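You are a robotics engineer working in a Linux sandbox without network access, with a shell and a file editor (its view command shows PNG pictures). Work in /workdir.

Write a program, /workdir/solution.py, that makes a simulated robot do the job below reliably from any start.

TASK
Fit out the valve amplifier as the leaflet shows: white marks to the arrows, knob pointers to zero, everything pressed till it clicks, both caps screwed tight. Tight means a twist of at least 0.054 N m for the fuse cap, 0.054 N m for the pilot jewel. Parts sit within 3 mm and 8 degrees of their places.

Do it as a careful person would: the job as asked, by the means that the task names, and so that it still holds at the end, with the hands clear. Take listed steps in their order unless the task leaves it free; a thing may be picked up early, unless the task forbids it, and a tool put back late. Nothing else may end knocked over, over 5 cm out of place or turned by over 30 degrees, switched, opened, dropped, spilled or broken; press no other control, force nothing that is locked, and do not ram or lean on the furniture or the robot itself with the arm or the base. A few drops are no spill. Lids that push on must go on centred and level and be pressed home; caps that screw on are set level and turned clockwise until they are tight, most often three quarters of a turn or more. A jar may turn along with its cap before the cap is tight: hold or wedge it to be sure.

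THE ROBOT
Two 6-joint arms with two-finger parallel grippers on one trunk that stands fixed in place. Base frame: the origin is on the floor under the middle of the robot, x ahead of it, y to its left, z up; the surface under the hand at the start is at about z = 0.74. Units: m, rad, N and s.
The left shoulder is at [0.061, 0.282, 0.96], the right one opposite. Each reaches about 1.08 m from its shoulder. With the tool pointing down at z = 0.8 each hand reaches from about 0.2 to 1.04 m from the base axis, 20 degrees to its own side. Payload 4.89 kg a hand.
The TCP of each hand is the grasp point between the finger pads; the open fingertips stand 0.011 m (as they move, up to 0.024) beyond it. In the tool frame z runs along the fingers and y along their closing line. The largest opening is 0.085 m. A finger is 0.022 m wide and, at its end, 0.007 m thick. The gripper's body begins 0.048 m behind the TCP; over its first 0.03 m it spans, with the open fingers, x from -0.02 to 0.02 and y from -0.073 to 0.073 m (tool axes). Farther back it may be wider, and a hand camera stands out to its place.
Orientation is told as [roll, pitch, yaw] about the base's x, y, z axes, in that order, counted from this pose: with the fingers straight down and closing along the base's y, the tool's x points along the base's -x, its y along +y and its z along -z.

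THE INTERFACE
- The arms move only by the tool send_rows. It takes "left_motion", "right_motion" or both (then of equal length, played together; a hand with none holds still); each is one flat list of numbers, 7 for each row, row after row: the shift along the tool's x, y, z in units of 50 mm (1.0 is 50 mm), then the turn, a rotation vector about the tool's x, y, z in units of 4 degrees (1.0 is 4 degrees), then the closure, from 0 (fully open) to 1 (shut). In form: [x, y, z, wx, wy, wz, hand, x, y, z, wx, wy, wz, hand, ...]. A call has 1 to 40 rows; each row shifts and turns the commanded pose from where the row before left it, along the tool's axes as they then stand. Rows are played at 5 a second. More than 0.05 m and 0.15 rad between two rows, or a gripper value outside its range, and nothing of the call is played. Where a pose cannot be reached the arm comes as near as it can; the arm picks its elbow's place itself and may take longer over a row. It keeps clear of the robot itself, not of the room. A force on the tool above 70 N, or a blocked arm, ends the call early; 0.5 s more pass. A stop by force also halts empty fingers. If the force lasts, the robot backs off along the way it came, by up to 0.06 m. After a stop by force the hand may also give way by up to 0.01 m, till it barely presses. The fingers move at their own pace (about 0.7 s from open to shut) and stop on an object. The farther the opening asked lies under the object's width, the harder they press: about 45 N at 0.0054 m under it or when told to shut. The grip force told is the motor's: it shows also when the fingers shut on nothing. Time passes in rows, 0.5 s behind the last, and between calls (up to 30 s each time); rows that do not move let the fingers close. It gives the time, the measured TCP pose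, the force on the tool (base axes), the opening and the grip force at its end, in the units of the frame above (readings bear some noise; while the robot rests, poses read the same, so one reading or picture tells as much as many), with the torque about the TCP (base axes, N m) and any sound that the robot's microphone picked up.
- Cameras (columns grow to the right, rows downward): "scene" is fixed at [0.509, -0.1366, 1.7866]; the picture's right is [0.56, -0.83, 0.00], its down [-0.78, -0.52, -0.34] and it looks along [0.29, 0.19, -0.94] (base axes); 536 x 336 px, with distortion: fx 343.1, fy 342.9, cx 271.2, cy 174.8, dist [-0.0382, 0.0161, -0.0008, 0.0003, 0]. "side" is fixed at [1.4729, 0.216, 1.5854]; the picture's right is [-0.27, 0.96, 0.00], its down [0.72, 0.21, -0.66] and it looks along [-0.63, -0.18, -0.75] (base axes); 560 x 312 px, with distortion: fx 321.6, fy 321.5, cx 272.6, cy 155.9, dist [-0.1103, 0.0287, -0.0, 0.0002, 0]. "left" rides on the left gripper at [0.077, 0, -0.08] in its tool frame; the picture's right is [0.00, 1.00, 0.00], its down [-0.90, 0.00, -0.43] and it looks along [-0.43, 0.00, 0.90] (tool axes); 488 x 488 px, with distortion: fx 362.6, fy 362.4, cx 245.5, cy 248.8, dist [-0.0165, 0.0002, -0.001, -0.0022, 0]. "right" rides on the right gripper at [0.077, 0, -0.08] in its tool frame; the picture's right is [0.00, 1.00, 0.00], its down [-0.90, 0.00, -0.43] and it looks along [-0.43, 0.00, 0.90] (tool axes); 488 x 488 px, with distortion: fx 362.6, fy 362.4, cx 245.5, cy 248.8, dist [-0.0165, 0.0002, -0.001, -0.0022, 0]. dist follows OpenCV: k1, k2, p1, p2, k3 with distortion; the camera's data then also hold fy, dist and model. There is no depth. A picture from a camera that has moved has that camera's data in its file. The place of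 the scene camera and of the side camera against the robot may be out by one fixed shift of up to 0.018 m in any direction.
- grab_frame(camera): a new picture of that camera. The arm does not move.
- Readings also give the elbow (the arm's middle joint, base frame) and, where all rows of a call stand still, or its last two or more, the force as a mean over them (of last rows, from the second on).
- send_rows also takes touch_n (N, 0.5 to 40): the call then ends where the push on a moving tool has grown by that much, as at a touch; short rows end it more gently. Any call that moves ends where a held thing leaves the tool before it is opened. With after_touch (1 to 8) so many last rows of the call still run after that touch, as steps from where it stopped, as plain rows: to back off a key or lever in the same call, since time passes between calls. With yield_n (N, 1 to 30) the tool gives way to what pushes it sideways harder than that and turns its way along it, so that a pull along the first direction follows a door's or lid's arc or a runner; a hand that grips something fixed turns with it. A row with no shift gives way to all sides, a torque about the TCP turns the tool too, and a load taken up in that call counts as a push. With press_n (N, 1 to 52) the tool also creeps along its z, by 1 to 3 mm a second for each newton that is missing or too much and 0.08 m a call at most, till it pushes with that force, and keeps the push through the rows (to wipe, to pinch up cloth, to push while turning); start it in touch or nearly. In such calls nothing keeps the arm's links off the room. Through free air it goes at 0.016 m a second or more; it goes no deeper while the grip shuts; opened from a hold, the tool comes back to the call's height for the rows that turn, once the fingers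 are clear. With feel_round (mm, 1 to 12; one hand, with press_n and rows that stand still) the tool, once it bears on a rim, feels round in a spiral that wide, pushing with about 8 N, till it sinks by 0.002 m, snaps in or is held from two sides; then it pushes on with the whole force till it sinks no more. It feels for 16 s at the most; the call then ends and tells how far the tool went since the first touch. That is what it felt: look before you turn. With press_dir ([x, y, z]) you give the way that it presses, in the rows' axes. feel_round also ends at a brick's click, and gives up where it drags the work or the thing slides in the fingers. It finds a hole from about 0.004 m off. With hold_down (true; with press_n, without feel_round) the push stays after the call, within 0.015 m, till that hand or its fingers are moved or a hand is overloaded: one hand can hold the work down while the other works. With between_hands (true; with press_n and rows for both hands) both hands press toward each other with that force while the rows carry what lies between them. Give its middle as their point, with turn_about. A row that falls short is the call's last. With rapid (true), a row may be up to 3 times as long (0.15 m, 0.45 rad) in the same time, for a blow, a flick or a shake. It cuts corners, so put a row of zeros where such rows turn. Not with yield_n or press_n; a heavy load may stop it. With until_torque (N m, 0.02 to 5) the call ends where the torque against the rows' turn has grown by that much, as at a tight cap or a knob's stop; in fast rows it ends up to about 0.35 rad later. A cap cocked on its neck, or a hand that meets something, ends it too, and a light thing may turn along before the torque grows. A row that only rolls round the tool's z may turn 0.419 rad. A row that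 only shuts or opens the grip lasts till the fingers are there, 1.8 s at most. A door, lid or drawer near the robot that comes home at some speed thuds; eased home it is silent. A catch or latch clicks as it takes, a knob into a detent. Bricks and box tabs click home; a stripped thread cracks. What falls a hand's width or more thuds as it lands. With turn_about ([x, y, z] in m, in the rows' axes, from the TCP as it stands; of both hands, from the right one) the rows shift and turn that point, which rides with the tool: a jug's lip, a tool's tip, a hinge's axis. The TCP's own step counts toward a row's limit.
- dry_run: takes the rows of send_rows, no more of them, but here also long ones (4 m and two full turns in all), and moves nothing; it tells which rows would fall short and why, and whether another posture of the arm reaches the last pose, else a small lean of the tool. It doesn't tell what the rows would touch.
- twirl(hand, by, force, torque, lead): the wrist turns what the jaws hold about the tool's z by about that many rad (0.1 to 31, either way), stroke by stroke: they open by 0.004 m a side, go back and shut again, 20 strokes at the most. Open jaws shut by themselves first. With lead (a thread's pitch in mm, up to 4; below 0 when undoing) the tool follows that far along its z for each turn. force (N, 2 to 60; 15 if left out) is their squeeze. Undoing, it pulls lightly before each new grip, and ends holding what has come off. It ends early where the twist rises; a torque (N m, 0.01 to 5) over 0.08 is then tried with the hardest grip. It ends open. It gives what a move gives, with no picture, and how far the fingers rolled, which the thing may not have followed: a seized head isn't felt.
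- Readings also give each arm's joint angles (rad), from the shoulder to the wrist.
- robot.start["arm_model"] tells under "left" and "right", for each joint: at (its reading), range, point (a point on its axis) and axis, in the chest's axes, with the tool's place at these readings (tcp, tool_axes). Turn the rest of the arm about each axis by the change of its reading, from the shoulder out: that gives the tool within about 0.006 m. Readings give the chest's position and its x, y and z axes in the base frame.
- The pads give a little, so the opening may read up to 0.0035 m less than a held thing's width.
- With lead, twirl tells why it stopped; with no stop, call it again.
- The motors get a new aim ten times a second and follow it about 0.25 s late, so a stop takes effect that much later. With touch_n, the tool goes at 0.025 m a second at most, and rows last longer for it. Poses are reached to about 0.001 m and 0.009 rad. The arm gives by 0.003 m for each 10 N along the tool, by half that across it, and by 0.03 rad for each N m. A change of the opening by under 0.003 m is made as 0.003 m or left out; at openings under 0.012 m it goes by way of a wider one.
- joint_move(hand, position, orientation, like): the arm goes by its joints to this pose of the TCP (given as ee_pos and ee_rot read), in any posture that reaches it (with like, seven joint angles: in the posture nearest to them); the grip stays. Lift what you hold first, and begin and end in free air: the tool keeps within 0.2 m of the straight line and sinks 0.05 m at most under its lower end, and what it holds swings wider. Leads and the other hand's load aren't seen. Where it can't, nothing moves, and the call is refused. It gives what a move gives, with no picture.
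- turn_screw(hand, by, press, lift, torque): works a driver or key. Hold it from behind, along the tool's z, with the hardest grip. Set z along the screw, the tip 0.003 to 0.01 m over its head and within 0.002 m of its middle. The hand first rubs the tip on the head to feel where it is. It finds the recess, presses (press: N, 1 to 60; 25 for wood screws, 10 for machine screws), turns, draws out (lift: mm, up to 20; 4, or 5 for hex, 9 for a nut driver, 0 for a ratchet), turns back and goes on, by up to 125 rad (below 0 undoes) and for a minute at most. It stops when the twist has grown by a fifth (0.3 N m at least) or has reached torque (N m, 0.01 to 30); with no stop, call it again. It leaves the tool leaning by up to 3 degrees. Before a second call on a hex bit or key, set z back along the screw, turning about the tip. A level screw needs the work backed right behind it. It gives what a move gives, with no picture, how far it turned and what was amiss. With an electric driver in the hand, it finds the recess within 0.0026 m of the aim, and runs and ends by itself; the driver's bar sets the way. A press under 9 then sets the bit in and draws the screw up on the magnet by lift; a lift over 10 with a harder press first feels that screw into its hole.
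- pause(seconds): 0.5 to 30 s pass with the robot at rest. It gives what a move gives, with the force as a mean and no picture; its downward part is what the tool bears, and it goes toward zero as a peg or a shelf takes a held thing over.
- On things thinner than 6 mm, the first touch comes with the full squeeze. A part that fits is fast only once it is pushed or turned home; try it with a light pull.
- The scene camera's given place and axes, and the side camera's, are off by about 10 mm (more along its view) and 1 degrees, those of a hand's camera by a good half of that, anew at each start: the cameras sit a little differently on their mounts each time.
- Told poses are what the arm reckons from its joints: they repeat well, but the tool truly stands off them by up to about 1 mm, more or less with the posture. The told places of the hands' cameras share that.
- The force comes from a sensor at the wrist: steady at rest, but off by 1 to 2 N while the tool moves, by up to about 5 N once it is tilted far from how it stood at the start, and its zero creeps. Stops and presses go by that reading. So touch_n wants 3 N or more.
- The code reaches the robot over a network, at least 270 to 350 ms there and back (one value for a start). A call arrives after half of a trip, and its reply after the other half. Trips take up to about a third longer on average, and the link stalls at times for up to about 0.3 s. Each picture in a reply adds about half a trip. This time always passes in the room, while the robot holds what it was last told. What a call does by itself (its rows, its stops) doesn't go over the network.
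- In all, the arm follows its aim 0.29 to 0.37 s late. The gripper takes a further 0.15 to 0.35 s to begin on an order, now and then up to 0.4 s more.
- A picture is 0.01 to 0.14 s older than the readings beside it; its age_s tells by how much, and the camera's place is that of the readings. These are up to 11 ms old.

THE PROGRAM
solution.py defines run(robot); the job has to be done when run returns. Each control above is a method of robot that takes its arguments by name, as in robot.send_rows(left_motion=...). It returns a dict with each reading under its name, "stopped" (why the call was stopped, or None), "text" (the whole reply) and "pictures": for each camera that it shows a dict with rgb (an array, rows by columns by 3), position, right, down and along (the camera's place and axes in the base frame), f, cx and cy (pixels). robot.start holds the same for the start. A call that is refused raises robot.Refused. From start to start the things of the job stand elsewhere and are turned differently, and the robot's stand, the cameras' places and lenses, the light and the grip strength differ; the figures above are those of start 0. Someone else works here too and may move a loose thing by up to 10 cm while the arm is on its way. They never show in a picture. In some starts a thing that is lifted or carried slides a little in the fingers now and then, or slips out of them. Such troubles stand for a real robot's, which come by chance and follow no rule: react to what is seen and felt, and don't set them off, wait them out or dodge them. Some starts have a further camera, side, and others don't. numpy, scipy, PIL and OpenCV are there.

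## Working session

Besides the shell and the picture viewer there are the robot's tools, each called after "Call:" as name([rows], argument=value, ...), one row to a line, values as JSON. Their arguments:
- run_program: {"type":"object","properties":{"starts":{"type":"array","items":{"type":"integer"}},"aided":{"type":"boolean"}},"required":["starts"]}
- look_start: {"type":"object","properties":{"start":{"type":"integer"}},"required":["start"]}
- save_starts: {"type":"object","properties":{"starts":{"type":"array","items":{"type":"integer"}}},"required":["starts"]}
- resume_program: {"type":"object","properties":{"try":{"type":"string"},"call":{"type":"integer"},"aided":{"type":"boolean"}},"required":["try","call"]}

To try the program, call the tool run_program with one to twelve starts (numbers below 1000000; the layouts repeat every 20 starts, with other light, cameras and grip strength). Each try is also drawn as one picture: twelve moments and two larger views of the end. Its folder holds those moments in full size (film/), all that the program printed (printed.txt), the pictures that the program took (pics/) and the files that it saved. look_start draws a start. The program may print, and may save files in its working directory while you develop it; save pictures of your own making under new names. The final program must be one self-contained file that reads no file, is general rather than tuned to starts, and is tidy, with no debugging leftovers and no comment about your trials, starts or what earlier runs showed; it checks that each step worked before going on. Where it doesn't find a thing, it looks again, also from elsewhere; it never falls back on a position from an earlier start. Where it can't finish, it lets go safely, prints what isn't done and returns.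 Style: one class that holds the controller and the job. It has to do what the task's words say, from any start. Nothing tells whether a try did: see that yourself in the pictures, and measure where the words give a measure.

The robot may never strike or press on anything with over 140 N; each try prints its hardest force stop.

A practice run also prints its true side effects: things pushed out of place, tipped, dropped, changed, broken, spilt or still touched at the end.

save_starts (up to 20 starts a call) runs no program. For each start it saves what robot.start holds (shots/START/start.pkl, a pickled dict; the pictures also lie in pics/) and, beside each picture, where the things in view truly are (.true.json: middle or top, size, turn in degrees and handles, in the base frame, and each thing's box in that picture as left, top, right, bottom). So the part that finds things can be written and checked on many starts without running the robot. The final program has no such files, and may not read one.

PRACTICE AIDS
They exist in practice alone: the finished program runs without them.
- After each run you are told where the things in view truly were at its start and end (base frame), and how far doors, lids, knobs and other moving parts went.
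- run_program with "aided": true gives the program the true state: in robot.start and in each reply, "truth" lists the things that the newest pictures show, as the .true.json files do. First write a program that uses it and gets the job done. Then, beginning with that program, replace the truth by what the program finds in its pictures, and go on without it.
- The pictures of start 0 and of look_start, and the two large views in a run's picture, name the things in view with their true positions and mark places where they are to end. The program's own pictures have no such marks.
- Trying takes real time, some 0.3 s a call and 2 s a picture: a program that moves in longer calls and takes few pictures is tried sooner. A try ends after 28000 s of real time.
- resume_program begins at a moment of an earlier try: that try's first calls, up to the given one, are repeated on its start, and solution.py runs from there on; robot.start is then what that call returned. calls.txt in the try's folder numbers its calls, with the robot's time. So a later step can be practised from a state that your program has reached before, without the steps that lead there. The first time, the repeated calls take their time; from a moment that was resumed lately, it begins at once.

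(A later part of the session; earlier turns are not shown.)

```bash
cd /workdir; cat src/e_main.py
```

```text
class Fitter:
    """Works one hand at a time. A step that goes wrong raises RuntimeError and is tried afresh."""

    def __init__(self, robot):
        self.robot = robot
        self.reply = robot.start
        self.arms = robot.start["arm_model"]
        self.chest = 1000 * np.array(robot.start["chest position"]), np.array(robot.start["chest axes"])
        self.hand = None
        self.aim = None
        self.opening = FULL_OPENING
        self.clicked = False
        self.sight = {}       # for each hand: the amplifier's pose, the camera's seat and its colour gains
        self.loose, self.fitted, self.racks = [], [], []
        self.held = None      # the part in the hand, in the tool frame
        self.home = None      # the same part where it was taken from

    # ------------------------------------------------------------ readings and plain moves

    def reading(self, name):
        return np.array(self.reply[f"{self.hand}_{name}"])

    def pose(self):
        axes = Rotation.from_euler("xyz", self.reading("ee_rot")).as_matrix() @ FINGERS_DOWN
        return 1000 * self.reading("ee_pos"), axes

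    def width(self):
        return 1000 * float(self.reading("width"))

    def note(self, reply):
        """Take in the robot's reply."""
        self.reply = reply
        heard = [line for line in reply["text"].splitlines() if line.startswith("heard")]
        self.clicked |= any(sound in line for line in heard for sound in ("snap", "click"))
        if self.held and self.width() < self.held.width - 3.5:
            lost = moved(self.in_hand(), level=None)
            self.held = None
            self.aim = self.pose()
            raise RuntimeError(f"the {lost.kind} slipped out of the fingers")

    def play(self, rows, **options):
        closure = float(np.clip(1 - self.opening / FULL_OPENING, 0, 1))
        motion = [float(value) for row in rows for value in (*row, closure)]
        self.note(self.robot.send_rows(**{f"{self.hand}_motion": motion}, **options))
        return self.reply["stopped"]

    def slide(self, position, axes=None, pace=45.0, turn_pace=8.0, **options):
        """Move in a straight line; tells why the robot stopped short, if it did."""
        start, start_axes = self.aim
        axes = start_axes if axes is None else axes
        spin = Rotation.from_matrix(start_axes.T @ axes).as_rotvec(degrees=True)
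        count = int(max(np.linalg.norm(position - start) / pace, np.linalg.norm(spin) / turn_pace)) + 1
        rows = [np.r_[(position - start) / count @ start_axes @ turn(spin, k / count) / 50, spin / count / 4]
                for k in range(count)]
        self.aim = position, axes
        for first in range(0, count, 40):
            stopped = self.play(rows[first:first + 40], **options)
            if stopped or "out of reach" in self.reply["text"]:
                self.aim = self.pose()
                return stopped or "out of reach"
        return None

    def move(self, position, axes=None, **options):
        """Move through free air, and make up for what the commanded pose has drifted."""
        axes = self.aim[1] if axes is None else axes
        for _ in range(2):
            stopped = self.slide(position, axes, **options)
            if stopped:
                raise RuntimeError(f"the {self.hand} hand was stopped: {stopped}")
            got, got_axes = self.pose()
            if np.linalg.norm(got - position) < 1.0 and Rotation.from_matrix(got_axes.T @ axes).magnitude() < 0.01:
                return
            self.aim = got, got_axes

    def rise(self, height):
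        self.move(self.aim[0] + height * UP, pace=15)

    def set_opening(self, opening):
        self.opening = opening
        self.play([np.zeros(6)])

    def press(self, force, rows=8, **options):
        """Push straight down, whatever the tool's lean."""
        down = [float(value) for value in -UP @ self.aim[1]]
        self.play([np.zeros(6)] * rows, press_n=force, press_dir=down, **options)
        self.aim = self.pose()

    # ------------------------------------------------------------ finding the way

    @property
    def chassis(self):
        return self.sight[self.hand].chassis

    @property
    def board(self):
        return self.chassis[2] - PANEL_HEIGHT

    def reaches(self, position, axes, hand=None):
        origin, chest = self.chest
        return joint_angles(self.arms[hand or self.hand], chest @ (position - origin), chest @ axes) is not None

    def gap(self, balls, without=None):
        """The least room between these balls (in the last two axes) and all that stands on the table."""
        x, y, z = np.moveaxis((balls[..., None, :3] - self.chassis[:3]) @ turn(UP, self.chassis[3]), -1, 0)
        boxes = [(-999, 999, -999, 999, -PANEL_HEIGHT), (*CHASSIS, 0), *self.racks]
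        boxes += [(*box, TRANSFORMER_TOP) for box in TRANSFORMERS]
        boxes += [(a - r, a + r, b - r, b + r, 15) for r, places in ((14, SOCKETS), (4, SHAFTS), (9, (FUSE_HOLDER, PILOT)))
                  for a, b in places]
        x0, x1, y0, y1, top = np.array(boxes).T
        room = outside(np.maximum(x0 - x, x - x1), np.maximum(y0 - y, y - y1), z - top).min(-1)
        for part in self.loose + self.fitted:
            if part is not without:
                _, high, radius = extent(part.kind)
                dome = radius - max(r for height, r, _ in PROFILES[part.kind] if height >= high - 1)
                offset = balls[..., :3] - part.foot
                along = offset @ part.axis
                across = np.linalg.norm(offset - along[..., None] * part.axis, axis=-1)
                room = np.minimum(room, outside(across - radius + dome, np.maximum(-along, along - high) + dome) - dome)
        return (room - balls[..., 3]).min(-1)

    def balls(self, position, axes, width=None):
        """The hand at this pose as balls: with this opening, or else as it is now, with what it holds."""
        balls = hand_balls(width or max(self.width(), self.opening))
        if self.held and not width:
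            balls = np.vstack([balls, part_balls(self.held)])
        return np.column_stack([position + balls[:, :3] @ axes.T, balls[:, 3]])

    def travel(self, goal, goal_axes):
        """Go there by the shortest way that is in reach and keeps clear: straight, or up, across and down."""
        start, start_axes = self.aim
        ways = [[start, start, goal, goal]]
        for height in max(start[2], goal[2]) + np.arange(0, 200, 15):
            for limit in (max(start[0], goal[0]) - back for back in (0, 40, 80, 130)):
                ways.append([start, *(np.array([min(end[0], limit), end[1], height]) for end in (start, goal)), goal])
        spin = Rotation.from_matrix(start_axes.T @ goal_axes).as_rotvec(degrees=True)
        ends = [(end, self.gap(self.balls(end, axes))) for end, axes in ((start, start_axes), (goal, goal_axes))]
        best = None
        for way in sorted(ways, key=lambda way: np.linalg.norm(np.diff(way, axis=0), axis=1).sum()):
            poses = [(way[leg] + share * (way[leg + 1] - way[leg]), start_axes @ turn(spin, np.clip(leg + share - 1, 0, 1)))
                     for leg in range(3)
                     for share in np.linspace(0, 1, 2 + int(np.linalg.norm(way[leg + 1] - way[leg]) / 15
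                                                            + (leg == 1) * np.linalg.norm(spin) / 10))]
            places = np.array([position for position, _ in poses])
            wanted = np.min([room - 1 + 0.2 * np.linalg.norm(places - end, axis=1) for end, room in ends], 0)
            lack = (np.minimum(wanted, 14) - self.gap(np.array([self.balls(*pose) for pose in poses]))).max()
            if (not best or lack < best[0] - 2) and self.reaches(way[1], start_axes) and self.reaches(way[2], goal_axes):
                best = lack, way
                if lack <= 0:
                    break
        if not best or best[0] > 10:
            raise RuntimeError(f"the {self.hand} hand has no clear way to {goal.round()}")
        for corner, axes in zip(best[1][1:], (start_axes, goal_axes, goal_axes)):
            if np.linalg.norm(corner - self.aim[0]) > 0.1 or not np.allclose(axes, self.aim[1], atol=0.002):
                self.move(corner, axes)

    def within_reach(self, position, yaw):
        """That pose with the fingers down if the hand reaches it, else one further back and leant forward."""
        for back in range(0, 400, 15):
            pose = position - (back, 0, 0), tool_axes(yaw, min(back / 3, 30))
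            if self.reaches(*pose):
                return pose
        raise RuntimeError(f"the {self.hand} hand cannot get near {position.round()}")

    def park(self):
        rest = np.array([600, 400 * HANDS[self.hand], TABLE + 280]), tool_axes()
        self.opening = FULL_OPENING if self.hand not in self.sight else self.opening
        (self.travel if self.hand in self.sight else self.move)(*rest)

    def use(self, hand):
        if hand != self.hand:
            if self.hand:
                self.park()
            self.hand = hand
            self.aim, self.opening = self.pose(), self.width()

    # ------------------------------------------------------------ looking

    def look(self):
        picture = self.robot.grab_frame(camera=self.hand)["pictures"][self.hand]
        sight = self.sight.get(self.hand)
        view = remounted(make_view(picture, sight.gain), sight.mount) if sight else make_view(picture)
        hide_fingers(view, *self.pose(), self.width())
        return view

    def rough_chassis(self):
        """Guesses at the amplifier's pose: from the fixed cameras, then from the hand's, high over the table."""
        level, yaws = TABLE + 58, np.arange(-90, 91, 6.0)
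        for camera in ("scene", "side"):
            if camera in self.robot.start["pictures"]:
                view = make_view(self.robot.grab_frame(camera=camera)["pictures"][camera])
                yield match_chassis(view, (780, 0, level), 260, yaws)[1]
        for y in (0, 150, -150):
            self.move(*self.within_reach(np.array([740, y, TABLE + 350]), 0))
            yield match_chassis(self.look(), (800, y, level), 160, yaws)[1]

    def find_amplifier(self):
        """Find the amplifier, and from its sockets and dials how this hand's camera sits."""
        side = HANDS[self.hand]
        for rough in self.rough_chassis():
            self.move(*self.within_reach(on_panel(rough, (-70, 20 * side, 230)), 0))
            views = [self.look()]
            score, chassis = match_chassis(views[0], rough[:3], 70, rough[3] + np.arange(-8, 9, 2.0))
            if score < 0.35:
                continue
            for x, y, yaw, lean in ((-20, 30, 100, 0), (-20, 120, 0, 0), (-20, 30, -100, 0), (-40, -50, 0, 15), (-95, 30, 0, 32)):
                pose = on_panel(chassis, (x, y * side, 122 - lean * 0.7)), tool_axes(yaw * side, lean)
                if self.reaches(*pose):
                    self.move(*pose)
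                    views.append(self.look())
            chassis, mount, agreeing = calibrate(views, chassis)
            if agreeing >= 6 * max(len(views), 4):
                gain = white_balance([remounted(view, mount) for view in views], chassis)
                self.sight[self.hand] = Record(chassis=chassis, mount=mount, gain=gain)
                return
        raise RuntimeError("the amplifier was not found")

    def survey(self, x, y, kinds):
        """Look over the table round (x, y) and note where parts of these kinds stand."""
        views = []
        self.opening = FULL_OPENING if self.gap(self.balls(*self.aim, FULL_OPENING)) > 10 else self.opening
        for dx, dy, yaw in ((-90, 0, 0), (-10, 30, -30), (-10, -30, 30), (50, 0, 0)):
            self.travel(*self.within_reach(np.array([x + dx, y + dy, self.board + 205]), yaw))
            if self.opening < FULL_OPENING:
                self.set_opening(FULL_OPENING)
            views.append(self.look())
        reach = np.array([210, 140])
        self.loose = [part for part in self.loose
                      if part.kind not in kinds or (abs(part.foot[:2] - (x, y)) > reach).any()]
        found = []
        for kind in kinds:
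            way = HANDLING[kind]
            guess = Record(kind=kind, foot=np.array([x, y, self.board + way.level]), axis=UP, sunk=way.sunk, mark=None)
            found += search_part([guess], views, reach, 3 + sum(step[0] == kind for step in STEPS))
        for part in sorted(found, key=lambda part: -part.score):
            if part.score > 0.13 and self.gap(np.array([(*(part.foot + 20 * UP), 0)])) > 0.7 * extent(part.kind)[2]:
                self.loose.append(self.with_mark(part, views))

    def with_mark(self, part, views):
        angle = read_mark(part, views) if part.kind in MARKS else None
        return moved(part, mark=None if angle is None else heading(angle))

    def note_racks(self):
        for part in self.loose:
            way = HANDLING[part.kind]
            if way.level or way.sunk:
                x, y, _ = (part.foot - self.chassis[:3]) @ turn(UP, self.chassis[3])
                half = extent(part.kind)[2] + 8
                self.racks.append((x - half, x + half, y - 35, y + 35, way.level + way.sunk - PANEL_HEIGHT))

    def find(self, seat):
        """A loose part for this seat: of those that are still wanted, the nearest."""
        wanted = sum(step[0] == seat.kind for step in STEPS) - sum(part.kind == seat.kind for part in self.fitted)
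        areas = [(-30, 320), (-30, -320), (-150, 100), (-150, -100), (-30, 520), (-30, -520)]
        areas = [on_panel(self.chassis, (*area, 0)) for area in areas]
        if self.home and self.home.kind == seat.kind:
            areas = [self.home.foot] + sorted(areas, key=lambda area: np.linalg.norm(area - self.home.foot))
        while not any(part.kind == seat.kind for part in self.loose):
            if not areas:
                raise RuntimeError(f"no {seat.kind} was found")
            area = areas.pop(0)
            self.use(self.hand_for(area))
            self.survey(*area[:2], [seat.kind])
        parts = sorted((part for part in self.loose if part.kind == seat.kind), key=lambda part: -part.score)
        return min(parts[:wanted], key=lambda part: np.linalg.norm(part.foot - seat.foot))

    def hand_for(self, place):
        return "left" if place[1] > self.chassis[1] else "right"

    # ------------------------------------------------------------ taking a part

    def in_hand(self):
        position, axes = self.pose()
        return carried(self.held, axes, position)

    def holding_at(self, place):
        """The tool's pose that has the held part standing like `place`, its mark included."""
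        position, axes = self.pose()
        part = self.in_hand()
        rotation = righting(part.axis)
        if part.mark is not None and place.mark is not None:
            rotation = turn(UP, bearing(place.mark) - bearing(rotation @ part.mark)) @ rotation
        else:
            rotation = turn(UP, place.yaw - bearing(-rotation @ axes[:, 0])) @ rotation
        return place.foot + rotation @ (position - part.foot), rotation @ axes

    def plan_grip(self, part, place):
        """The tool's axes for taking a standing part so that it can be set like `place`; None if there are none."""
        way = HANDLING[part.kind]
        marked = part.mark is not None and place.mark is not None
        change = wrap(bearing(place.mark) - bearing(part.mark)) if marked else 0
        options = []
        for lean in way.lean + np.array([0, 5, 10, 20]):
            for yaw in np.arange(-90, 91, 10) - change:
                end_yaw = yaw + change if marked else 0
                ends = [(part.foot + way.grip * UP, tool_axes(yaw, lean)),
                        (place.foot + way.grip * UP, tool_axes(end_yaw, lean))]
                room = min(self.gap(self.balls(*ends[0], way.width + 14), part),
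                           self.gap(self.balls(*ends[1], way.width + 8), part) + 3)
                if room > 0 and abs(end_yaw) <= 50:
                    options.append((2 * lean + abs(end_yaw) + 0.3 * abs(yaw) + 15 * max(2.5 - room, 0), ends))
        for _, ends in sorted(options, key=lambda option: option[0]):
            if all(self.reaches(position + lift * UP, axes) for position, axes in ends for lift in (0, 55)):
                return ends[0][1]
        return None

    def check(self, part, views, slack):
        """The standing part as these views show it."""
        fit = self.with_mark(fit_part(part, views, np.diag([slack, slack, 0.3])), views)
        if fit.score < 0.08 or np.linalg.norm(fit.foot - part.foot) > 3 * slack:
            self.loose = [other for other in self.loose if other.kind != part.kind]
            raise RuntimeError(f"the {part.kind} is no longer where it was")
        vars(part).update(foot=fit.foot, mark=part.mark if fit.mark is None else fit.mark)

    def take(self, part, axes):
        """Grip a standing part, with a look from above it and one with the fingers round it."""
        way = HANDLING[part.kind]
        self.home = part
        above = max(extent(part.kind)[1] + 32, way.grip + 35)
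        self.travel(part.foot + above * UP, axes)
        self.set_opening(way.width + 14)
        views = [self.look()]
        self.check(part, views, 2.5)
        self.move(part.foot + above * UP)
        if self.slide(part.foot + way.grip * UP, pace=10, touch_n=6):
            self.loose = [other for other in self.loose if other.kind != part.kind]
            raise RuntimeError(f"the fingers met something on their way to the {part.kind}")
        self.check(moved(part), [self.look()], 1.5)
        self.grip(part, way.width)

    def grip(self, part, width):
        self.set_opening(0)
        self.loose = [other for other in self.loose if other is not part]
        if abs(self.width() - width) > 3:
            raise RuntimeError(f"the fingers did not close on the {part.kind}")
        position, axes = self.pose()
        self.held = moved(carried(part, axes.T, -position @ axes), sunk=-99, width=self.width())
        self.held.foot[1] = 0

    def inspect(self, slack=2.0):
        """See how the part sits in the fingers, as it may have slid."""
        position, axes = self.pose()
        view = self.look()
        part = self.in_hand()
        across = np.cross(axes[:, 1], unit(part.foot + extent(part.kind)[1] / 2 * part.axis - view.origin))
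        fit = self.with_mark(fit_part(part, [view], [slack * across, 0.3 * axes[:, 1]]), [view])
        if fit.score > 0.05:
            fit.mark = part.mark if fit.mark is None else fit.mark
            self.held = carried(fit, axes.T, -position @ axes)

    def release(self):
        """Take the push off, open the fingers and draw them up over the part."""
        self.press(1, rows=4)
        part, width, self.held = self.in_hand(), self.held.width, None
        self.set_opening(width + 8)
        self.rise(max(part.foot[2] + extent(part.kind)[1] + 32 - self.aim[0][2], 30))
        return part

    # ------------------------------------------------------------ fitting a part

    def hover(self, place):
        """Bring the held part just over its place, looking until it hangs true."""
        low, _, radius = extent(self.held.kind)
        heights = np.arange(max(place.foot[2], self.board + place.sunk), place.foot[2] + 120)
        column = np.array([[(*place.foot[:2], height, 0)] for height in heights])
        top = heights[np.argmax(self.gap(column) > 6)]
        over = moved(place, foot=np.r_[place.foot[:2], top - low])
        self.travel(*self.holding_at(over))
        for _ in range(3):
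            self.inspect()
            position, axes = self.holding_at(over)
            change = np.linalg.norm(position - self.aim[0]) + 30 * Rotation.from_matrix(axes.T @ self.aim[1]).magnitude()
            self.move(position, axes)
            if change < 2.5:
                break

    def height_over(self, place):
        return self.in_hand().foot[2] - place.foot[2]

    def lower(self, place):
        """Lower the held part until it touches."""
        self.slide(self.aim[0] - (self.height_over(place) + 3) * UP, pace=2.5, touch_n=3)

    def insert(self, seat):
        """Press the held part home: till it clicks or, the fuse, down to the holder's floor."""
        kind = seat.kind

        def home():
            return self.clicked or kind == "fuse" and self.height_over(seat) < 2.5

        for reach in (3, 3, 4, 4):
            self.hover(seat)
            self.clicked = False
            self.lower(seat)
            if self.height_over(seat) > 4.5:
                self.press(HANDLING[kind].push, feel_round=reach)
            for more in (0, 4, 7):
                if not home() and self.height_over(seat) < 9:
                    self.press(HANDLING[kind].push + more)
            if home():
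                self.release()
                return
            self.press(1, rows=4)
            self.rise(15)
        raise RuntimeError(f"the {kind} would not go home")

    def screw_on(self, seat):
        """Set the held cap on its thread and turn it until it is tight."""
        for _ in range(4):
            self.hover(seat)
            self.lower(seat)
            self.press(HANDLING[seat.kind].push, feel_round=2)
            if self.height_over(seat) < 4.5:
                break
            self.rise(15)
        else:
            raise RuntimeError(f"the {seat.kind} would not sit on its thread")
        self.press(3, rows=4)
        self.held = None
        for _ in range(5):
            self.note(self.robot.twirl(hand=self.hand, by=8, force=15, torque=0.07, lead=1.5))
            self.aim, self.opening = self.pose(), self.width()
            if self.reply["stopped"] and self.tighten():
                self.rise(35)
                return
        raise RuntimeError(f"the {seat.kind} would not tighten")

    def twist(self):
        """The mean torque on the hand about the vertical, in N m."""
        self.note(self.robot.pause(seconds=1))
        return self.reading("torque")[2]

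    def tighten(self):
        """Turn the cap between the fingers on, a little at a time; tells whether it bore the twist."""
        self.move(self.aim[0], tool_axes(40))
        free, opening = self.twist(), self.opening
        self.set_opening(0)
        for _ in range(20):
            self.slide(self.aim[0], turn(UP, -4) @ self.aim[1], turn_pace=1)
            if tight := self.twist() - free > 2 * TIGHT:
                break
        self.set_opening(opening)
        return tight

    def confirm(self, seat):
        """See that the part stands in its seat with its mark the right way."""
        views = [self.look()]
        part = self.with_mark(fit_part(seat, views, np.diag([0.7, 0.7, 0.3])), views)
        self.seen = part

    def fit(self, kind, place, height):
        """One step of the leaflet."""
        def seat():
            mark = heading(self.chassis[3] + (ZERO if "knob" in kind else ARROW)) if kind in MARKS else None
            return Record(kind=kind, foot=on_panel(self.chassis, (*place, height)), axis=UP, sunk=0, mark=mark, yaw=0)

        part = self.find(seat())
        self.use(self.hand_for(part.foot))
        axes = self.plan_grip(part, seat())
        if axes is None:
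            raise RuntimeError(f"no grip on the {kind} would do")
        self.take(part, axes)
        self.rise(25)
        if kind in CAPS:
            self.screw_on(seat())
        else:
            self.insert(seat())
        self.confirm(seat())
        self.fitted.append(seat())

    def let_go(self):
        """Put back what is held and draw the hand clear."""
        if self.held:
            self.hover(moved(self.home, yaw=0))
            self.lower(self.home)
            self.loose.append(moved(self.release(), sunk=self.home.sunk, foot=self.home.foot))
        else:
            self.rise(40)

    def work(self):
        for hand in HANDS:
            self.use(hand)
        for hand in ("right", "left"):
            self.use(hand)
            self.find_amplifier()
            self.survey(*on_panel(self.chassis, (-30, 320 * HANDS[hand], 0))[:2], PROFILES)
        self.note_racks()
        for step in STEPS:
            for attempt in range(3):
                try:
                    self.fit(*step)
                    break
                except RuntimeError as setback:
                    print(setback)
                    self.let_go()
        self.park()


def run(robot):
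    Fitter(robot).work()
```

```bash
cd /workdir; cat build.sh devtail.py inject.py e2.py ff.py t18.py; cat t19.py t20.py
```

```text
#!/bin/bash
cd /workdir; cat src/[a-z]_*.py > sol.py
case "$1" in
 dev) cat sol.py devtail.py $2 > solution.py;;
 final) cp sol.py solution.py;;
esac


# ======== development wrapper (not part of the final program)
import pickle as _pickle, time as _time, traceback as _tb, builtins as _bi
_LOG=open('log.txt','w')
def _log(*a): _bi.print(*a,file=_LOG); _LOG.flush()
def print(*a): _bi.print(*a); _log('PRINT',*a)
np.set_printoptions(precision=1,suppress=True,linewidth=250)
_REC=[]
class _Proxy:
    def __init__(s,r): s._r=r; s.start=r.start; s.Refused=r.Refused; s.n=0
    def __getattr__(s,name):
        def call(**k):
            r=getattr(s._r,name)(**k); s.n+=1; _REC.append((name,k,r))
            h=_F.hand
            if name=='grab_frame': _log(f'  {s.n} look {k["camera"]}'); return r
            opt={a:b for a,b in k.items() if 'motion' not in a and a not in('press_dir','hand')}
            txt=[l.replace('; the commanded pose is now the measured one','')[:110] for l in r['text'].split('\n') if not l.startswith(('left_','right_','chest','clock','left joints','right joints'))]
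            if h+'_ee_pos' in r: _log(f"  {s.n} t={r['clock']:.0f} {h[0]} {name[:5]}{len(k.get(h+'_motion',[]))//7} {opt or ''} p={np.array(r[h+'_ee_pos'])*1000} r={np.degrees(r[h+'_ee_rot'])} F={np.array(r[h+'_wrist_force'])} Tz={r[h+'_torque'][2]} w={r[h+'_width']*1000:.1f} {txt or ''}")
            return r
        return call
def _d(p):
    if isinstance(p,Record) and hasattr(p,'kind'): return f"<{p.kind} {p.foot} ax{p.axis*100} m{'-' if p.mark is None else round(float(bearing(p.mark)),1)} s{getattr(p,'score',0):.2f}>"
    return '' if isinstance(p,(list,dict)) else str(p).replace('\n','')
def _true(p):
    T=[r['truth'] for n,k,r in _REC[-3:] if n=='grab_frame' and 'truth' in r]
    if not T: return ''
    lo,hi,_=extent(p.kind); c=p.foot+p.axis*(lo+hi)/2
    t=min(T[-1],key=lambda t:np.linalg.norm(np.array(t['centre'])*1000-c)+99*(p.kind.split()[-1][:4] not in t['name']),default=None)
    return f"TRUE {t['name']} d{np.array(t['centre'])*1000-c} mark {wrap(t['yaw']+(240 if 'knob' in p.kind else 270))} tilt {t['tilt']}" if t else ''
def _wrap(name):
    f=getattr(Fitter,name)
    def g(self,*a,**k):
        t=_time.process_time()
        if name not in('inspect','check','travel'): _log(name.upper(),*map(_d,a))
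        r=f(self,*a,**k)
        if name=='inspect': p=self.in_hand(); _log('INSPECT',_d(p),'tool',self.held.foot,_true(p))
        if name=='confirm': _log('CONFIRMED',_d(self.seen),self.seen.foot-a[0].foot,_true(self.seen))
        if name=='check': _log('CHECK',_d(a[0]),_true(a[0]))
        if name=='survey': [_log('   loose',_d(p)) for p in self.loose]
        if name=='find_amplifier': _log('   ',self.chassis.round(2).tolist(),self.sight[self.hand].mount,self.sight[self.hand].gain)
        if _time.process_time()-t>3 and name!='fit': _log(f'   ({name} cpu {_time.process_time()-t:.0f})')
        return r
    setattr(Fitter,name,g)
for _n in ('fit','take','inspect','check','survey','find_amplifier','hover','release','let_go','travel','recover','set_down','turn_in_place','confirm','tighten','stand_up','search_fallen'):
    if hasattr(Fitter,_n): _wrap(_n)
def run(robot):
    global _F
    _F=Fitter(_Proxy(robot))
    try: _F.work()
    except Exception: _log(_tb.format_exc()); _bi.print(_tb.format_exc()[-600:])
    finally:
        _log('cpu',_time.process_time())
        _pickle.dump((robot.start,_REC),open('rec.pkl','wb'))

# ---- dev: let go of chosen parts on their way
_RNG=None; _DROPS=[]; _ARMED=[None]
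def _seed(F): return int(abs(np.sum(F.robot.start['pictures']['scene']['rgb'],dtype=np.int64)))
_slide=Fitter.slide; _play=Fitter.play
def _slide2(self,position,axes=None,**k):
    d=position-self.aim[0]
    if _ARMED[0] is not None and self.held and np.hypot(*d[:2])>50: _ARMED.append(1)
    return _slide(self,position,axes,**k)
def _play2(self,rows,**o):
    if len(_ARMED)>1:
        u=_ARMED[0]; _ARMED[:]=[None]; n=len(rows); k=int(u*n); _log('INJECT',k,n)
        rows=list(rows)+[np.zeros(6)]*6; op=1-(self.held.width+10)/85
        motion=[float(v) for i,row in enumerate(rows) for v in (*row,op if k<=i<k+4 else 1.0)]
        r=self.robot.send_rows(**{f'{self.hand}_motion':motion}); self.reply=r
        r=self.robot.send_rows(**{f'{self.hand}_motion':[0.]*6+[1.]}); self.note(r); return r['stopped']
    return _play(self,rows,**o)
Fitter.slide=_slide2; Fitter.play=_play2
def _work(F):
    rng=np.random.default_rng(_seed(F))
    for hand in HANDS: F.use(hand)
    for hand in ("right","left"):
        F.use(hand); F.find_amplifier(); F.survey(*on_panel(F.chassis,(-30,320*HANDS[hand],0))[:2],PROFILES)
    F.note_racks()
    drops=set(rng.choice(17,5,replace=False)); _log('DROPS',sorted(drops))
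    for i,step in enumerate(STEPS):
        if i in drops: _ARMED[0]=rng.uniform(0,0.8)
        for attempt in range(2):
            try: F.fit(*step); break
            except RuntimeError as e:
                print(e); _ARMED[:]=[None]
                try:
                    p=F.aim[0].copy(); F.let_go()
                    if 'slipped' in str(e):
                        _log('FALLEN',step[0])
                        mid=(p+F.home.foot)/2
                        F.survey(mid[0],mid[1],[]); F.survey(mid[0]-60,mid[1]+np.sign(mid[1])*60,[]); _log('END'); break
                except RuntimeError as e: print(e)
    F.park()
Fitter.work=_work
from rv import *
import sys,time
def load(i):
    d=pickle.load(open(f'fall/{i}.pkl','rb'))
    for v in d.views: v.image=np.float32(v.image); v.free=np.float32(v.free); v.maps={}
    st=pickle.load(open('shots/1/start.pkl','rb'))
    F=Fitter(Record(start=st)); F.hand=d.hand; F.sight={h:Record(chassis=d.chassis) for h in HANDS}
    F.loose=[Record(kind=k,foot=np.array(f,float),axis=UP,sunk=HANDLING[k].sunk,mark=None) for k,*f in TRUE]; F.note_racks()
    F.loose=d.loose; F.fitted=d.fitted; d.F=F
    return d
from ff import *
def rough_likeness(kind, poses, views, blur):
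    profile = PROFILES[kind]
    levels, widths = np.array([vertex[:2] for vertex in profile], float).T
    heights = levels[-1] * (np.arange(6) + 0.5) / 6
    radii = np.interp(heights, levels, widths)
    finishes = [profile[k - 1][2] for k in np.searchsorted(levels, heights)]
    middle, axis = poses[:, :3], poses[:, 3:]
    edge, colour, seen = 0, 0, 0
    for view in views:
        sight = unit(middle - view.origin)
        centre = project(view, middle)
        along = project(view, middle + axis) - centre
        across = project(view, middle + unit(np.cross(axis, sight))) - centre
        spine = centre + np.multiply.outer(heights - levels[-1] / 2, along)
        limbs = np.multiply.outer(radii, across)
        du, dv = unit(across).T
        doubled = np.column_stack([du * du - dv * dv, 2 * du * dv])
        slant = (axis * sight).sum(1, keepdims=True)
        bulge = unit(along) * np.linalg.norm(across, axis=1, keepdims=True) * slant
        ends = [centre + side * (along * levels[-1] / 2 + bulge * np.sign(slant) * r) for side, r in ((-1, radii[0]), (1, 0.8*radii[-1]))]
        field = edge_field(view, blur)
        edge = edge + np.array([sign * (sample(field, np.array(p)).mean(0) * doubled).sum(1) for sign, p in ((-1, spine + limbs), (-1, spine - limbs), (1, ends))])
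        colour = colour + np.array([sample(finish_field(view, f), p + r * bulge) for f, p, r in zip(finishes, spine, radii)])
        seen = seen + sample(view.free, spine).mean(0)
    return np.log((edge / (seen + 0.5)).clip(0) + 0.05).T @ (0.38, 0.38, 0.24) + np.log(colour / (seen + 0.5) + 0.08).mean(0)

def search_fallen(kind, poses, views, vacant, count=8, keep=600):
    random = np.random.default_rng(0)
    high = extent(kind)[1]
    scores = np.concatenate([rough_likeness(kind, batch, views, 3) for batch in np.array_split(poses, len(poses) // 10000)])
    poses = poses[np.argsort(-scores)[:10*keep]]
    poses = poses[vacant(poses[:, :3])][:keep]
    for blur, size in ((3, 4), (3, 3), (3, 2), (1.5, 2), (1.5, 1.2), (1.5, 0.7)):
        tries = poses + size * random.normal(size=(30, *poses.shape)) * np.repeat((1, 2 / high), 3)
        tries[0] = poses
        tries[..., 3:] = unit(tries[..., 3:])
        scores = rough_likeness(kind, tries.reshape(-1, 6), views, blur).reshape(30, -1)
        poses = tries[scores.argmax(0), np.arange(len(poses))]
    poses = poses[np.argsort(-scores.max(0))]
    poses = poses[vacant(poses[:, :3])]
    fits = []
    while len(poses) and len(fits) < count:
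        middle, axis = np.split(poses[0], 2)
        poses = poses[(np.linalg.norm(poses[:, :3] - middle, axis=1) > 12) | (poses[:, 3:] @ axis < 0.8)]
        for a in (axis,-axis):
            fits.append(fit_part(Record(kind=kind, foot=middle - high / 2 * a, axis=a, sunk=-99, mark=None), views, 2 * np.eye(3), 5))
    return sorted(fits, key=lambda fit: -fit.score)

def guesses(F,kind,c,reach,n=300000):
    random=np.random.default_rng(0); _,high,radius=extent(kind)
    axis=unit(random.normal(size=(n,3))*np.array([(1,1,1),(1,1,0.1),(1,1,0.1),(0.05,0.05,1)])[np.arange(n)%4])
    xy=c[:2]+random.uniform(-1,1,(n,2))*reach
    x,y,_=((np.c_[xy,np.zeros(n)]-F.chassis[:3])@turn(UP,F.chassis[3])).T
    on=(x>CHASSIS[0])&(x<CHASSIS[1])&(y>CHASSIS[2])&(y<CHASSIS[3])
    z=F.board+PANEL_HEIGHT*on+abs(axis[:,2])*high/2+np.hypot(axis[:,0],axis[:,1])*radius+random.uniform(-10,18,n)
    return np.c_[xy,z,axis]
if __name__=='__main__':
  for i in eval(sys.argv[1]):
    d=load(i); F=d.F; t=time.time(); V=d.views; lo,hi,r=extent(d.kind)
    c=np.mean([v.tcp for v in V],0)+(20,0,0)
    old=np.array([c_ for k,c_ in d.old]+[(0,0,0)])
    vac=lambda m:(F.gap(np.c_[m,np.zeros(len(m))][:,None])>0.6*r-9)&(np.linalg.norm(m[:,None]-old,axis=2).min(1)>20)&np.all([np.linalg.norm(m-p.foot-UP*extent(p.kind)[1]/2,axis=1)>20 for p in F.loose+F.fitted],0)
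    R=search_fallen(d.kind,guesses(F,d.kind,c,180),V,vac,16)
    T=1000*np.array(d.truth['centre']) if d.truth else np.zeros(3)
    def ok(p): return np.linalg.norm(p.foot+p.axis*(lo+hi)/2-T)<6 and abs(np.degrees(np.arccos(p.axis[2]))-d.truth['tilt'])<15 if d.truth else False
    good=[p for p in R if ok(p)]; bad=[p for p in R if not ok(p)]
    b=bad[0] if bad else None
    print(i,d.kind[:8],d.truth and d.truth['tilt'],'OK ' if ok(R[0]) else 'BAD',good and '%.2f e%.1f'%(good[0].score,np.linalg.norm(good[0].foot+good[0].axis*(lo+hi)/2-T)),b and 'false %.2f d%.0f t%.0f'%(b.score,np.linalg.norm(b.foot+b.axis*(lo+hi)/2-T),np.degrees(np.arccos(b.axis[2]))),'' if abs(T-c)[:2].max()<180 else 'OUT','%.0fs'%(time.time()-t),flush=True)
from t18 import *
G={};ims=[]
for i in range(61):
    d=load(i)
    if not d.truth: continue
    T=1000*np.array(d.truth['centre']); lo,hi,r=extent(d.kind); t=np.radians(d.truth['tilt'])
    V=[v for v in d.views if sample(v.free,project(v,T)[None])[0]>.5]
    if len(V)<2: continue
    A=[np.sin(t)*heading(a)+np.cos(t)*UP for a in np.arange(0,360.,4 if 3<d.truth['tilt']<177 else 360)]
    P=[Record(kind=d.kind,foot=T-a*(lo+hi)/2,axis=a,sunk=-99,mark=None) for a in A]
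    p=max(P,key=lambda p:likeness(p,np.zeros((1,3)),V[:4],1.5,40)[0]); p=fit_part(p,V,0.7*np.eye(3),1); G[i]=p
    v=min(V,key=lambda v:np.linalg.norm(project(v,T)-(245,190))); r=hi/2+16
    if i in (0,1,2,4,8,15,16,19,27,32,33,36,38,41,43,49,52,55,56,58,59):
        im=crop(v,[T+(r,0,0),T-(r,0,0),T+(0,r,0),T-(0,r,0)],214,[(project(v,p.foot+appearance(p,v,60).edges),(0,255,0))]); cv2.putText(im,f'{i} {p.score:.2f} n{len(V)}',(2,12),0,.45,(255,0,255),1); ims.append(im)
pickle.dump(G,open('fall/G.pkl','wb')); show(grid(ims,7))
from t18 import *
G=pickle.load(open('fall/G.pkl','rb'))
np.set_printoptions(precision=2,suppress=True,linewidth=200)
for i in (0,1,2,5,15,16,20,32,33,43,58,47,19,23,22,38,50,52,12,18,26,59,55,8,17,53,4):
    if i not in G: continue
    d=load(i); p=G[i]; e=0;w=3; col={}
    for v in d.views:
        L=appearance(p,v,60); px=project(v,p.foot+L.edges); e=e+(sample(edge_field(v,0),px)*L.directions).sum(1)@L.quarters; w=w+sample(v.free,px)@L.quarters
        for f in set(L.finishes):
            px=project(v,p.foot+L.skin[L.finishes==f]); ok=sample(v.free,px)>.9; col.setdefault(f,[]).append(np.c_[sample(finish_field(v,f),px),sample(v.image,px)@np.array([[1/3,1,0],[1/3,-1,1],[1/3,0,-1]])][ok])
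    pose=np.r_[p.foot+p.axis*extent(p.kind)[1]/2,p.axis][None]
    print(i,p.kind[:6],'%.2f r%.1f'%(p.score,rough_likeness(p.kind,pose,d.views,1.5)[0]),e/w,' '.join(f'{f}:{np.concatenate(c)[:,0].mean():.2f}{np.median(np.concatenate(c)[:,1:],0)}' for f,c in col.items() if len(np.concatenate(c))>8))
```

View /workdir/start0/pics/000_scene.png

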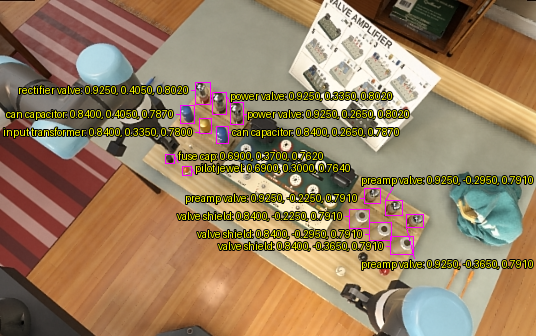

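```bash
cd /workdir; ls runs | tail -14; cat sl.sh; grep -h '^CONFIRMED' runs/015_*/log.txt | sed 's/CONFIRMED <//; s/ \[[^]]*\] ax\[[^]]*\]//' | sort | awk '{k=$1" "$2; c[k]++; if(c[k]<=7) print}' | cut -c1-150 | head -90
```

```text
014_start5
014_start6
015_start0
015_start1
015_start10
015_start11
015_start2
015_start3
015_start4
015_start5
015_start6
015_start7
015_start8
015_start9
#!/bin/bash
# short log
sed -E 's/stopped in row ([0-9]+) \((left|right) hand\): /STOP\1 /; s/the force on the tool changed by as much as was asked[^]]*/touch/; s/the (left|right) tool went since the first touch/went/; s/it sank and bears again, or is held from two sides/sank/; s/ +/ /g; s/\[ /[/g; s/send_//; s/press_n/pn/; s/feel_round/fr/; s/touch_n/tn/' | grep -v "^ [0-9]* look" | cut -c1-${1:-210}
black knob m149.4 s0.55> [0.1 0.2 0.2] TRUE preamp valve d[67.6 49.6 26.4] mark 150.0 tilt 0
black knob m149.7 s0.53> [ 0.1 -0.  -0. ] TRUE red pointer knob d[ -0.4 180.8  -0.4] mark 149.0 tilt 0
black knob m149.8 s0.47> [ 0.1  0.  -0.1] TRUE input transformer d[68.3 -9.1 16.7] mark 148.0 tilt 0
black knob m150.2 s0.51> [-0.   0.1  0. ] TRUE cream pointer knob d[  0.1 120.2  -0.6] mark 149.0 tilt 0
black knob m150.3 s0.53> [-0.   0.  -0.1] TRUE red pointer knob d[ -0.4 179.2  -1. ] mark 150.0 tilt 0
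black knob m150.4 s0.36> [ 0.   0.1 -0.1] TRUE input transformer d[67.4 -9.9 16.1] mark 149.0 tilt 0
black knob m150.5 s0.55> [ 0.7 -0.2  0.1] TRUE red pointer knob d[-11.   96.   -1.9] mark 44.0 tilt 97
bulb m- s0.11> [ 0.1 -0.2 -0. ] TRUE pilot bulb d[-0.1 -0.8 -0.9] mark -180.0 tilt 0
bulb m- s0.13> [ 0.8 -0.1  0. ] TRUE pilot bulb d[-2.2 -0.6 -1.1] mark 179.0 tilt 0
bulb m- s0.17> [ 0.1 -0.2 -0.1] TRUE pilot bulb d[-0.3  0.4  1.2] mark -180.0 tilt 0
bulb m- s0.17> [ 0.3 -0.1 -0.1] TRUE pilot bulb d[-1.   0.6  0.4] mark 179.0 tilt 0
bulb m- s0.20> [ 0.5  0.  -0. ] TRUE pilot bulb d[-0.6  0.6  1.2] mark -180.0 tilt 0
bulb m- s0.20> [ 0.6 -0.2  0.1] TRUE pilot bulb d[ 0.5 -0.   0.5] mark -180.0 tilt 0
bulb m- s0.20> [0.3 0.2 0. ] TRUE pilot bulb d[ 0.4 -0.1  0.5] mark -180.0 tilt 0
can m-176.6 s0.18> [1.4 0.3 0.1] TRUE can capacitor d[ 1.3 -0.2  1.2] mark -178.0 tilt 3
can m-177.4 s0.37> [0.1 0.4 0.1] TRUE can capacitor d[-1.5 -0.9 -1.9] mark -178.0 tilt 0
can m-178.7 s0.37> [-0.4  0.3  0.1] TRUE can capacitor d[-1.3 -0.8 -1.9] mark -179.0 tilt 0
can m-179.4 s0.35> [ 0.3 -0.   0.2] TRUE can capacitor d[-0.4  0.6  0.3] mark -179.0 tilt 0
can m-179.5 s0.33> [-0.4  0.2 -0.1] TRUE can capacitor d[-0.3  0.3  0.6] mark 179.0 tilt 0
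can m-179.6 s0.28> [-0.1 -0.6 -0.1] TRUE can capacitor d[0.3 0.1 0.1] mark -177.0 tilt 0
can m-179.6 s0.33> [-0.2  0.3  0.1] TRUE can capacitor d[ 0.3 -1.3 -1.8] mark -180.0 tilt 0
can m-179.7 s0.37> [ 0.2 -0.1  0.1] TRUE can capacitor d[ 0.8 -0.2  0.7] mark -180.0 tilt 0
can m-180.0 s0.35> [-0.3 -0.2  0.1] TRUE can capacitor d[-0.3  0.5 -0.4] mark -180.0 tilt 0
can m-180.0 s0.36> [ 0.2 -0.5  0.3] TRUE can capacitor d[ 0.9 -0.7  0.4] mark -179.0 tilt 1
can m178.0 s0.27> [-0.1  0.2  0.1] TRUE can capacitor d[ 0.3 -0.7  0.9] mark 178.0 tilt 0
can m178.6 s0.35> [-0.5 -0.  -0.1] TRUE can capacitor d[ 1.2  0.1 -0.2] mark 178.0 tilt 0
can m179.0 s0.30> [ 0.  -0.1  0.3] TRUE can capacitor d[ 0.7 -0.1  0.8] mark 179.0 tilt 0
can m179.2 s0.33> [ 0.4 -0.1  0.2] TRUE can capacitor d[-1.1  0.4 -0.5] mark 179.0 tilt 0
can m179.4 s0.37> [-0.8  0.1  0.1] TRUE can capacitor d[ 0.4  0.1 -0.4] mark 179.0 tilt 0
can m179.7 s0.28> [ 0.1 -0.2  0.2] TRUE can capacitor d[0.7 0.3 0.2] mark -180.0 tilt 0
can m179.8 s0.34> [-0.  0.  0.] TRUE can capacitor d[-0.1  0.5  0.4] mark 179.0 tilt 0
can m179.8 s0.39> [-0.3 -0.1  0.1] TRUE can capacitor d[ 0.5 -0.  -1. ] mark 179.0 tilt 0
can m180.0 s0.33> [-0.   0.1  0.3] TRUE can capacitor d[ 0.1 -1.1 -1.9] mark -180.0 tilt 0
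cream knob m149.0 s0.26> [0.1 0.1 0.1] TRUE red pointer knob d[-0.5 60.7 -0.5] mark 149.0 tilt 0
cream knob m149.0 s0.43> [ 0.  -0.3  0.1] TRUE valve shield d[68.  -9.  29.7] mark 150.0 tilt 0
cream knob m149.1 s0.38> [ 0.2  0.  -0. ] TRUE cream pointer knob d[ 0.2  0.3 -0.6] mark 149.0 tilt 0
cream knob m149.2 s0.32> [0.3 0.5 0.1] TRUE preamp valve d[ 65.7 -11.2  25.1] mark 154.0 tilt 0
cream knob m149.4 s0.24> [0.1 0.1 0.1] TRUE red pointer knob d[ -0.4 120.7  -0.5] mark 149.0 tilt 0
cream knob m149.4 s0.36> [ 0.1 -0.1  0. ] TRUE cream pointer knob d[ 0.1 60.4 -0.7] mark 149.0 tilt 0
cream knob m149.4 s0.47> [-0.2 -0.2  0. ] TRUE preamp valve d[68.2 -9.1 27.8] mark 149.0 tilt 0
fuse cap m- s0.33> [-0.5 -0.7 -0.1] TRUE fuse cap d[ 0.6 -0.3 -0.8] mark -180.0 tilt 0
fuse cap m- s0.34> [-0.3 -0.3  0.1] TRUE fuse cap d[0.2 0.9 1.2] mark 179.0 tilt 0
fuse cap m- s0.36> [-0.6 -0.2  0.1] TRUE fuse cap d[ 0.9  0.1 -1.2] mark -180.0 tilt 0
fuse cap m- s0.36> [-0.8 -0.4  0.1] TRUE fuse cap d[0.1 0.9 0.2] mark -180.0 tilt 0
fuse cap m- s0.38> [-0.7 -0.3 -0. ] TRUE fuse cap d[1.4 0.3 0.9] mark -180.0 tilt 0
fuse cap m- s0.42> [-0.9 -0.2  0. ] TRUE fuse cap d[1.6 0.3 0.5] mark -180.0 tilt 0
fuse cap m- s0.43> [-0.4 -0.5  0. ] TRUE fuse cap d[-0.2  0.9  0.4] mark -180.0 tilt 0
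fuse m- s0.15> [ 1.2 -0.1  0.1] TRUE mains fuse d[-0.2 -0.9 -0.7] mark -170.0 tilt 0
fuse m- s0.16> [ 0.1 -0.6 -0. ] TRUE mains fuse d[0.6 0.5 1.1] mark 179.0 tilt 0
fuse m- s0.20> [ 1.6 -0.2  0.2] TRUE mains fuse d[-0.4 -1.3  0.8] mark -180.0 tilt 0
fuse m- s0.20> [1.2 0.3 0.2] TRUE mains fuse d[ 0.5 -0.1  0.1] mark -179.0 tilt 0
fuse m- s0.22> [ 1.9 -0.1  0.3] TRUE mains fuse d[ 0.1 -0.2  0.5] mark -176.0 tilt 0
fuse m- s0.24> [-0.2 -0.5  0. ] TRUE mains fuse d[ 0.1 -0.3  1.3] mark -180.0 tilt 0
fuse m- s0.24> [1.  0.4 0.1] TRUE mains fuse d[-1.1  0.2  1.4] mark -180.0 tilt 0
input transformer m-178.6 s0.39> [0.3 0.3 0.2] TRUE input transformer d[ 0.2 -0.7  0.5] mark -178.0 tilt 0
input transformer m-179.8 s0.36> [0.5 0.  0.3] TRUE input transformer d[-0.4 -1.  -1.2] mark -180.0 tilt 0
input transformer m178.4 s0.42> [ 0.4 -0.1  0.2] TRUE input transformer d[-0.5  0.7  1. ] mark 178.0 tilt 0
input transformer m178.9 s0.47> [ 0.2 -0.1  0.2] TRUE input transformer d[0.5 0.3 0.3] mark 179.0 tilt 0
input transformer m179.2 s0.52> [-0.1 -0.1  0.2] TRUE input transformer d[-0.7  0.5  0.3] mark 179.0 tilt 0
input transformer m179.2 s0.55> [-0.1  0.1  0.2] TRUE input transformer d[ 0.6  0.  -0.2] mark 179.0 tilt 0
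jewel m- s0.15> [ 0.7  0.1 -0.1] TRUE pilot jewel d[-0.6 -1.1 -1.1] mark -180.0 tilt 0
jewel m- s0.17> [ 0.6  0.3 -0. ] TRUE pilot jewel d[ 0.  -0.3  0.6] mark -180.0 tilt 0
jewel m- s0.17> [ 0.6  0.3 -0.1] TRUE pilot jewel d[ 0.4 -0.5  0.4] mark -180.0 tilt 0
jewel m- s0.19> [0.8 0.7 0.1] TRUE pilot jewel d[-2.3 -1.4 -1.4] mark -178.0 tilt 0
jewel m- s0.21> [0.6 0.5 0.1] TRUE pilot jewel d[ 0.  -0.4  0.2] mark -180.0 tilt 0
jewel m- s0.22> [ 0.7  0.7 -0. ] TRUE pilot jewel d[-0.4 -0.8 -1.4] mark -180.0 tilt 0
jewel m- s0.23> [ 0.7  0.3 -0. ] TRUE pilot jewel d[-1.3  0.1  0.2] mark -176.0 tilt 0
power valve m-178.6 s0.38> [-0.6  0.4 -0.1] TRUE power valve d[ 0.9 -0.8  1.1] mark -179.0 tilt 1
power valve m-178.7 s0.40> [0.  0.6 0. ] TRUE power valve d[-1.1 -0.9 -0.8] mark -179.0 tilt 0
power valve m-179.0 s0.17> [ 0.4  0.  -0.2] TRUE power valve d[-0.5  0.6  0.6] mark -180.0 tilt 0
power valve m-179.0 s0.44> [-0.1  0.2 -0.2] TRUE power valve d[ 1.  -0.5 -0. ] mark -180.0 tilt 0
power valve m-179.1 s0.32> [ 0.4 -0.2 -0.3] TRUE power valve d[-0.5  0.5  1.6] mark -179.0 tilt 0
power valve m-179.1 s0.42> [ 0.4 -0.2 -0.1] TRUE power valve d[-0.2 -0.3  0.2] mark -180.0 tilt 0
power valve m-179.2 s0.39> [-0.6  0.3 -0.2] TRUE power valve d[-0.3 -1.3 -1.5] mark -180.0 tilt 0
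preamp valve m-176.8 s0.34> [-0.7 -0.3 -0.1] TRUE preamp valve d[-1.3 -0.6 -2. ] mark -176.0 tilt 0
preamp valve m-177.2 s0.34> [ 0.6 -0.2 -0.1] TRUE preamp valve d[ 0.  -0.7 -1.3] mark -177.0 tilt 0
preamp valve m-177.9 s0.23> [ 0.9  0.2 -0.1] TRUE preamp valve d[ 0.4 -0.  -0.1] mark -179.0 tilt 3
preamp valve m-178.5 s0.35> [-0.2 -0.1  0. ] TRUE preamp valve d[-0.7 -0.8 -2.1] mark -179.0 tilt 0
preamp valve m-178.6 s0.33> [1.  0.2 0. ] TRUE preamp valve d[-1.1 -1.  -1.4] mark -179.0 tilt 0
preamp valve m-179.2 s0.33> [ 0.1 -0.1  0.1] TRUE preamp valve d[ 0.6 -0.2 -1.1] mark -179.0 tilt 1
preamp valve m-179.2 s0.37> [-0.  -0.1 -0.1] TRUE preamp valve d[-0.2 -0.1 -0.9] mark -179.0 tilt 0
rectifier m-179.5 s0.34> [-0.2  0.1 -0.2] TRUE rectifier valve d[ 0.4 -0.5  1.2] mark -180.0 tilt 0
rectifier m-179.6 s0.33> [-0.6  0.3 -0.2] TRUE rectifier valve d[-0.3 -1.3 -1.5] mark -180.0 tilt 0
rectifier m-179.8 s0.31> [-1.1 -0.4 -0.2] TRUE rectifier valve d[-0.6 -0.2  0.9] mark -179.0 tilt 0
rectifier m-179.9 s0.31> [ 0.5 -0.1 -0.1] TRUE rectifier valve d[-0.6  0.7  0.6] mark -180.0 tilt 0
rectifier m179.0 s0.27> [-1.9 -0.3 -0.3] TRUE rectifier valve d[-1.5 -1.  -0.5] mark -179.0 tilt 2
rectifier m179.2 s0.27> [ 0.2 -0.1 -0.3] TRUE rectifier valve d[0.5 0.3 1. ] mark -180.0 tilt 0
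rectifier m179.7 s0.32> [ 0.4 -0.4 -0.2] TRUE rectifier valve d[ 0.1 -0.1  0.3] mark 179.0 tilt 0
rectifier m179.8 s0.31> [ 0.1 -0.4 -0.1] TRUE rectifier valve d[-1.3  0.7  0.5] mark -180.0 tilt 0
rectifier m179.8 s0.31> [-0.  -0.3 -0.1] TRUE rectifier valve d[ 0.7  0.4 -0.6] mark 179.0 tilt 0
```

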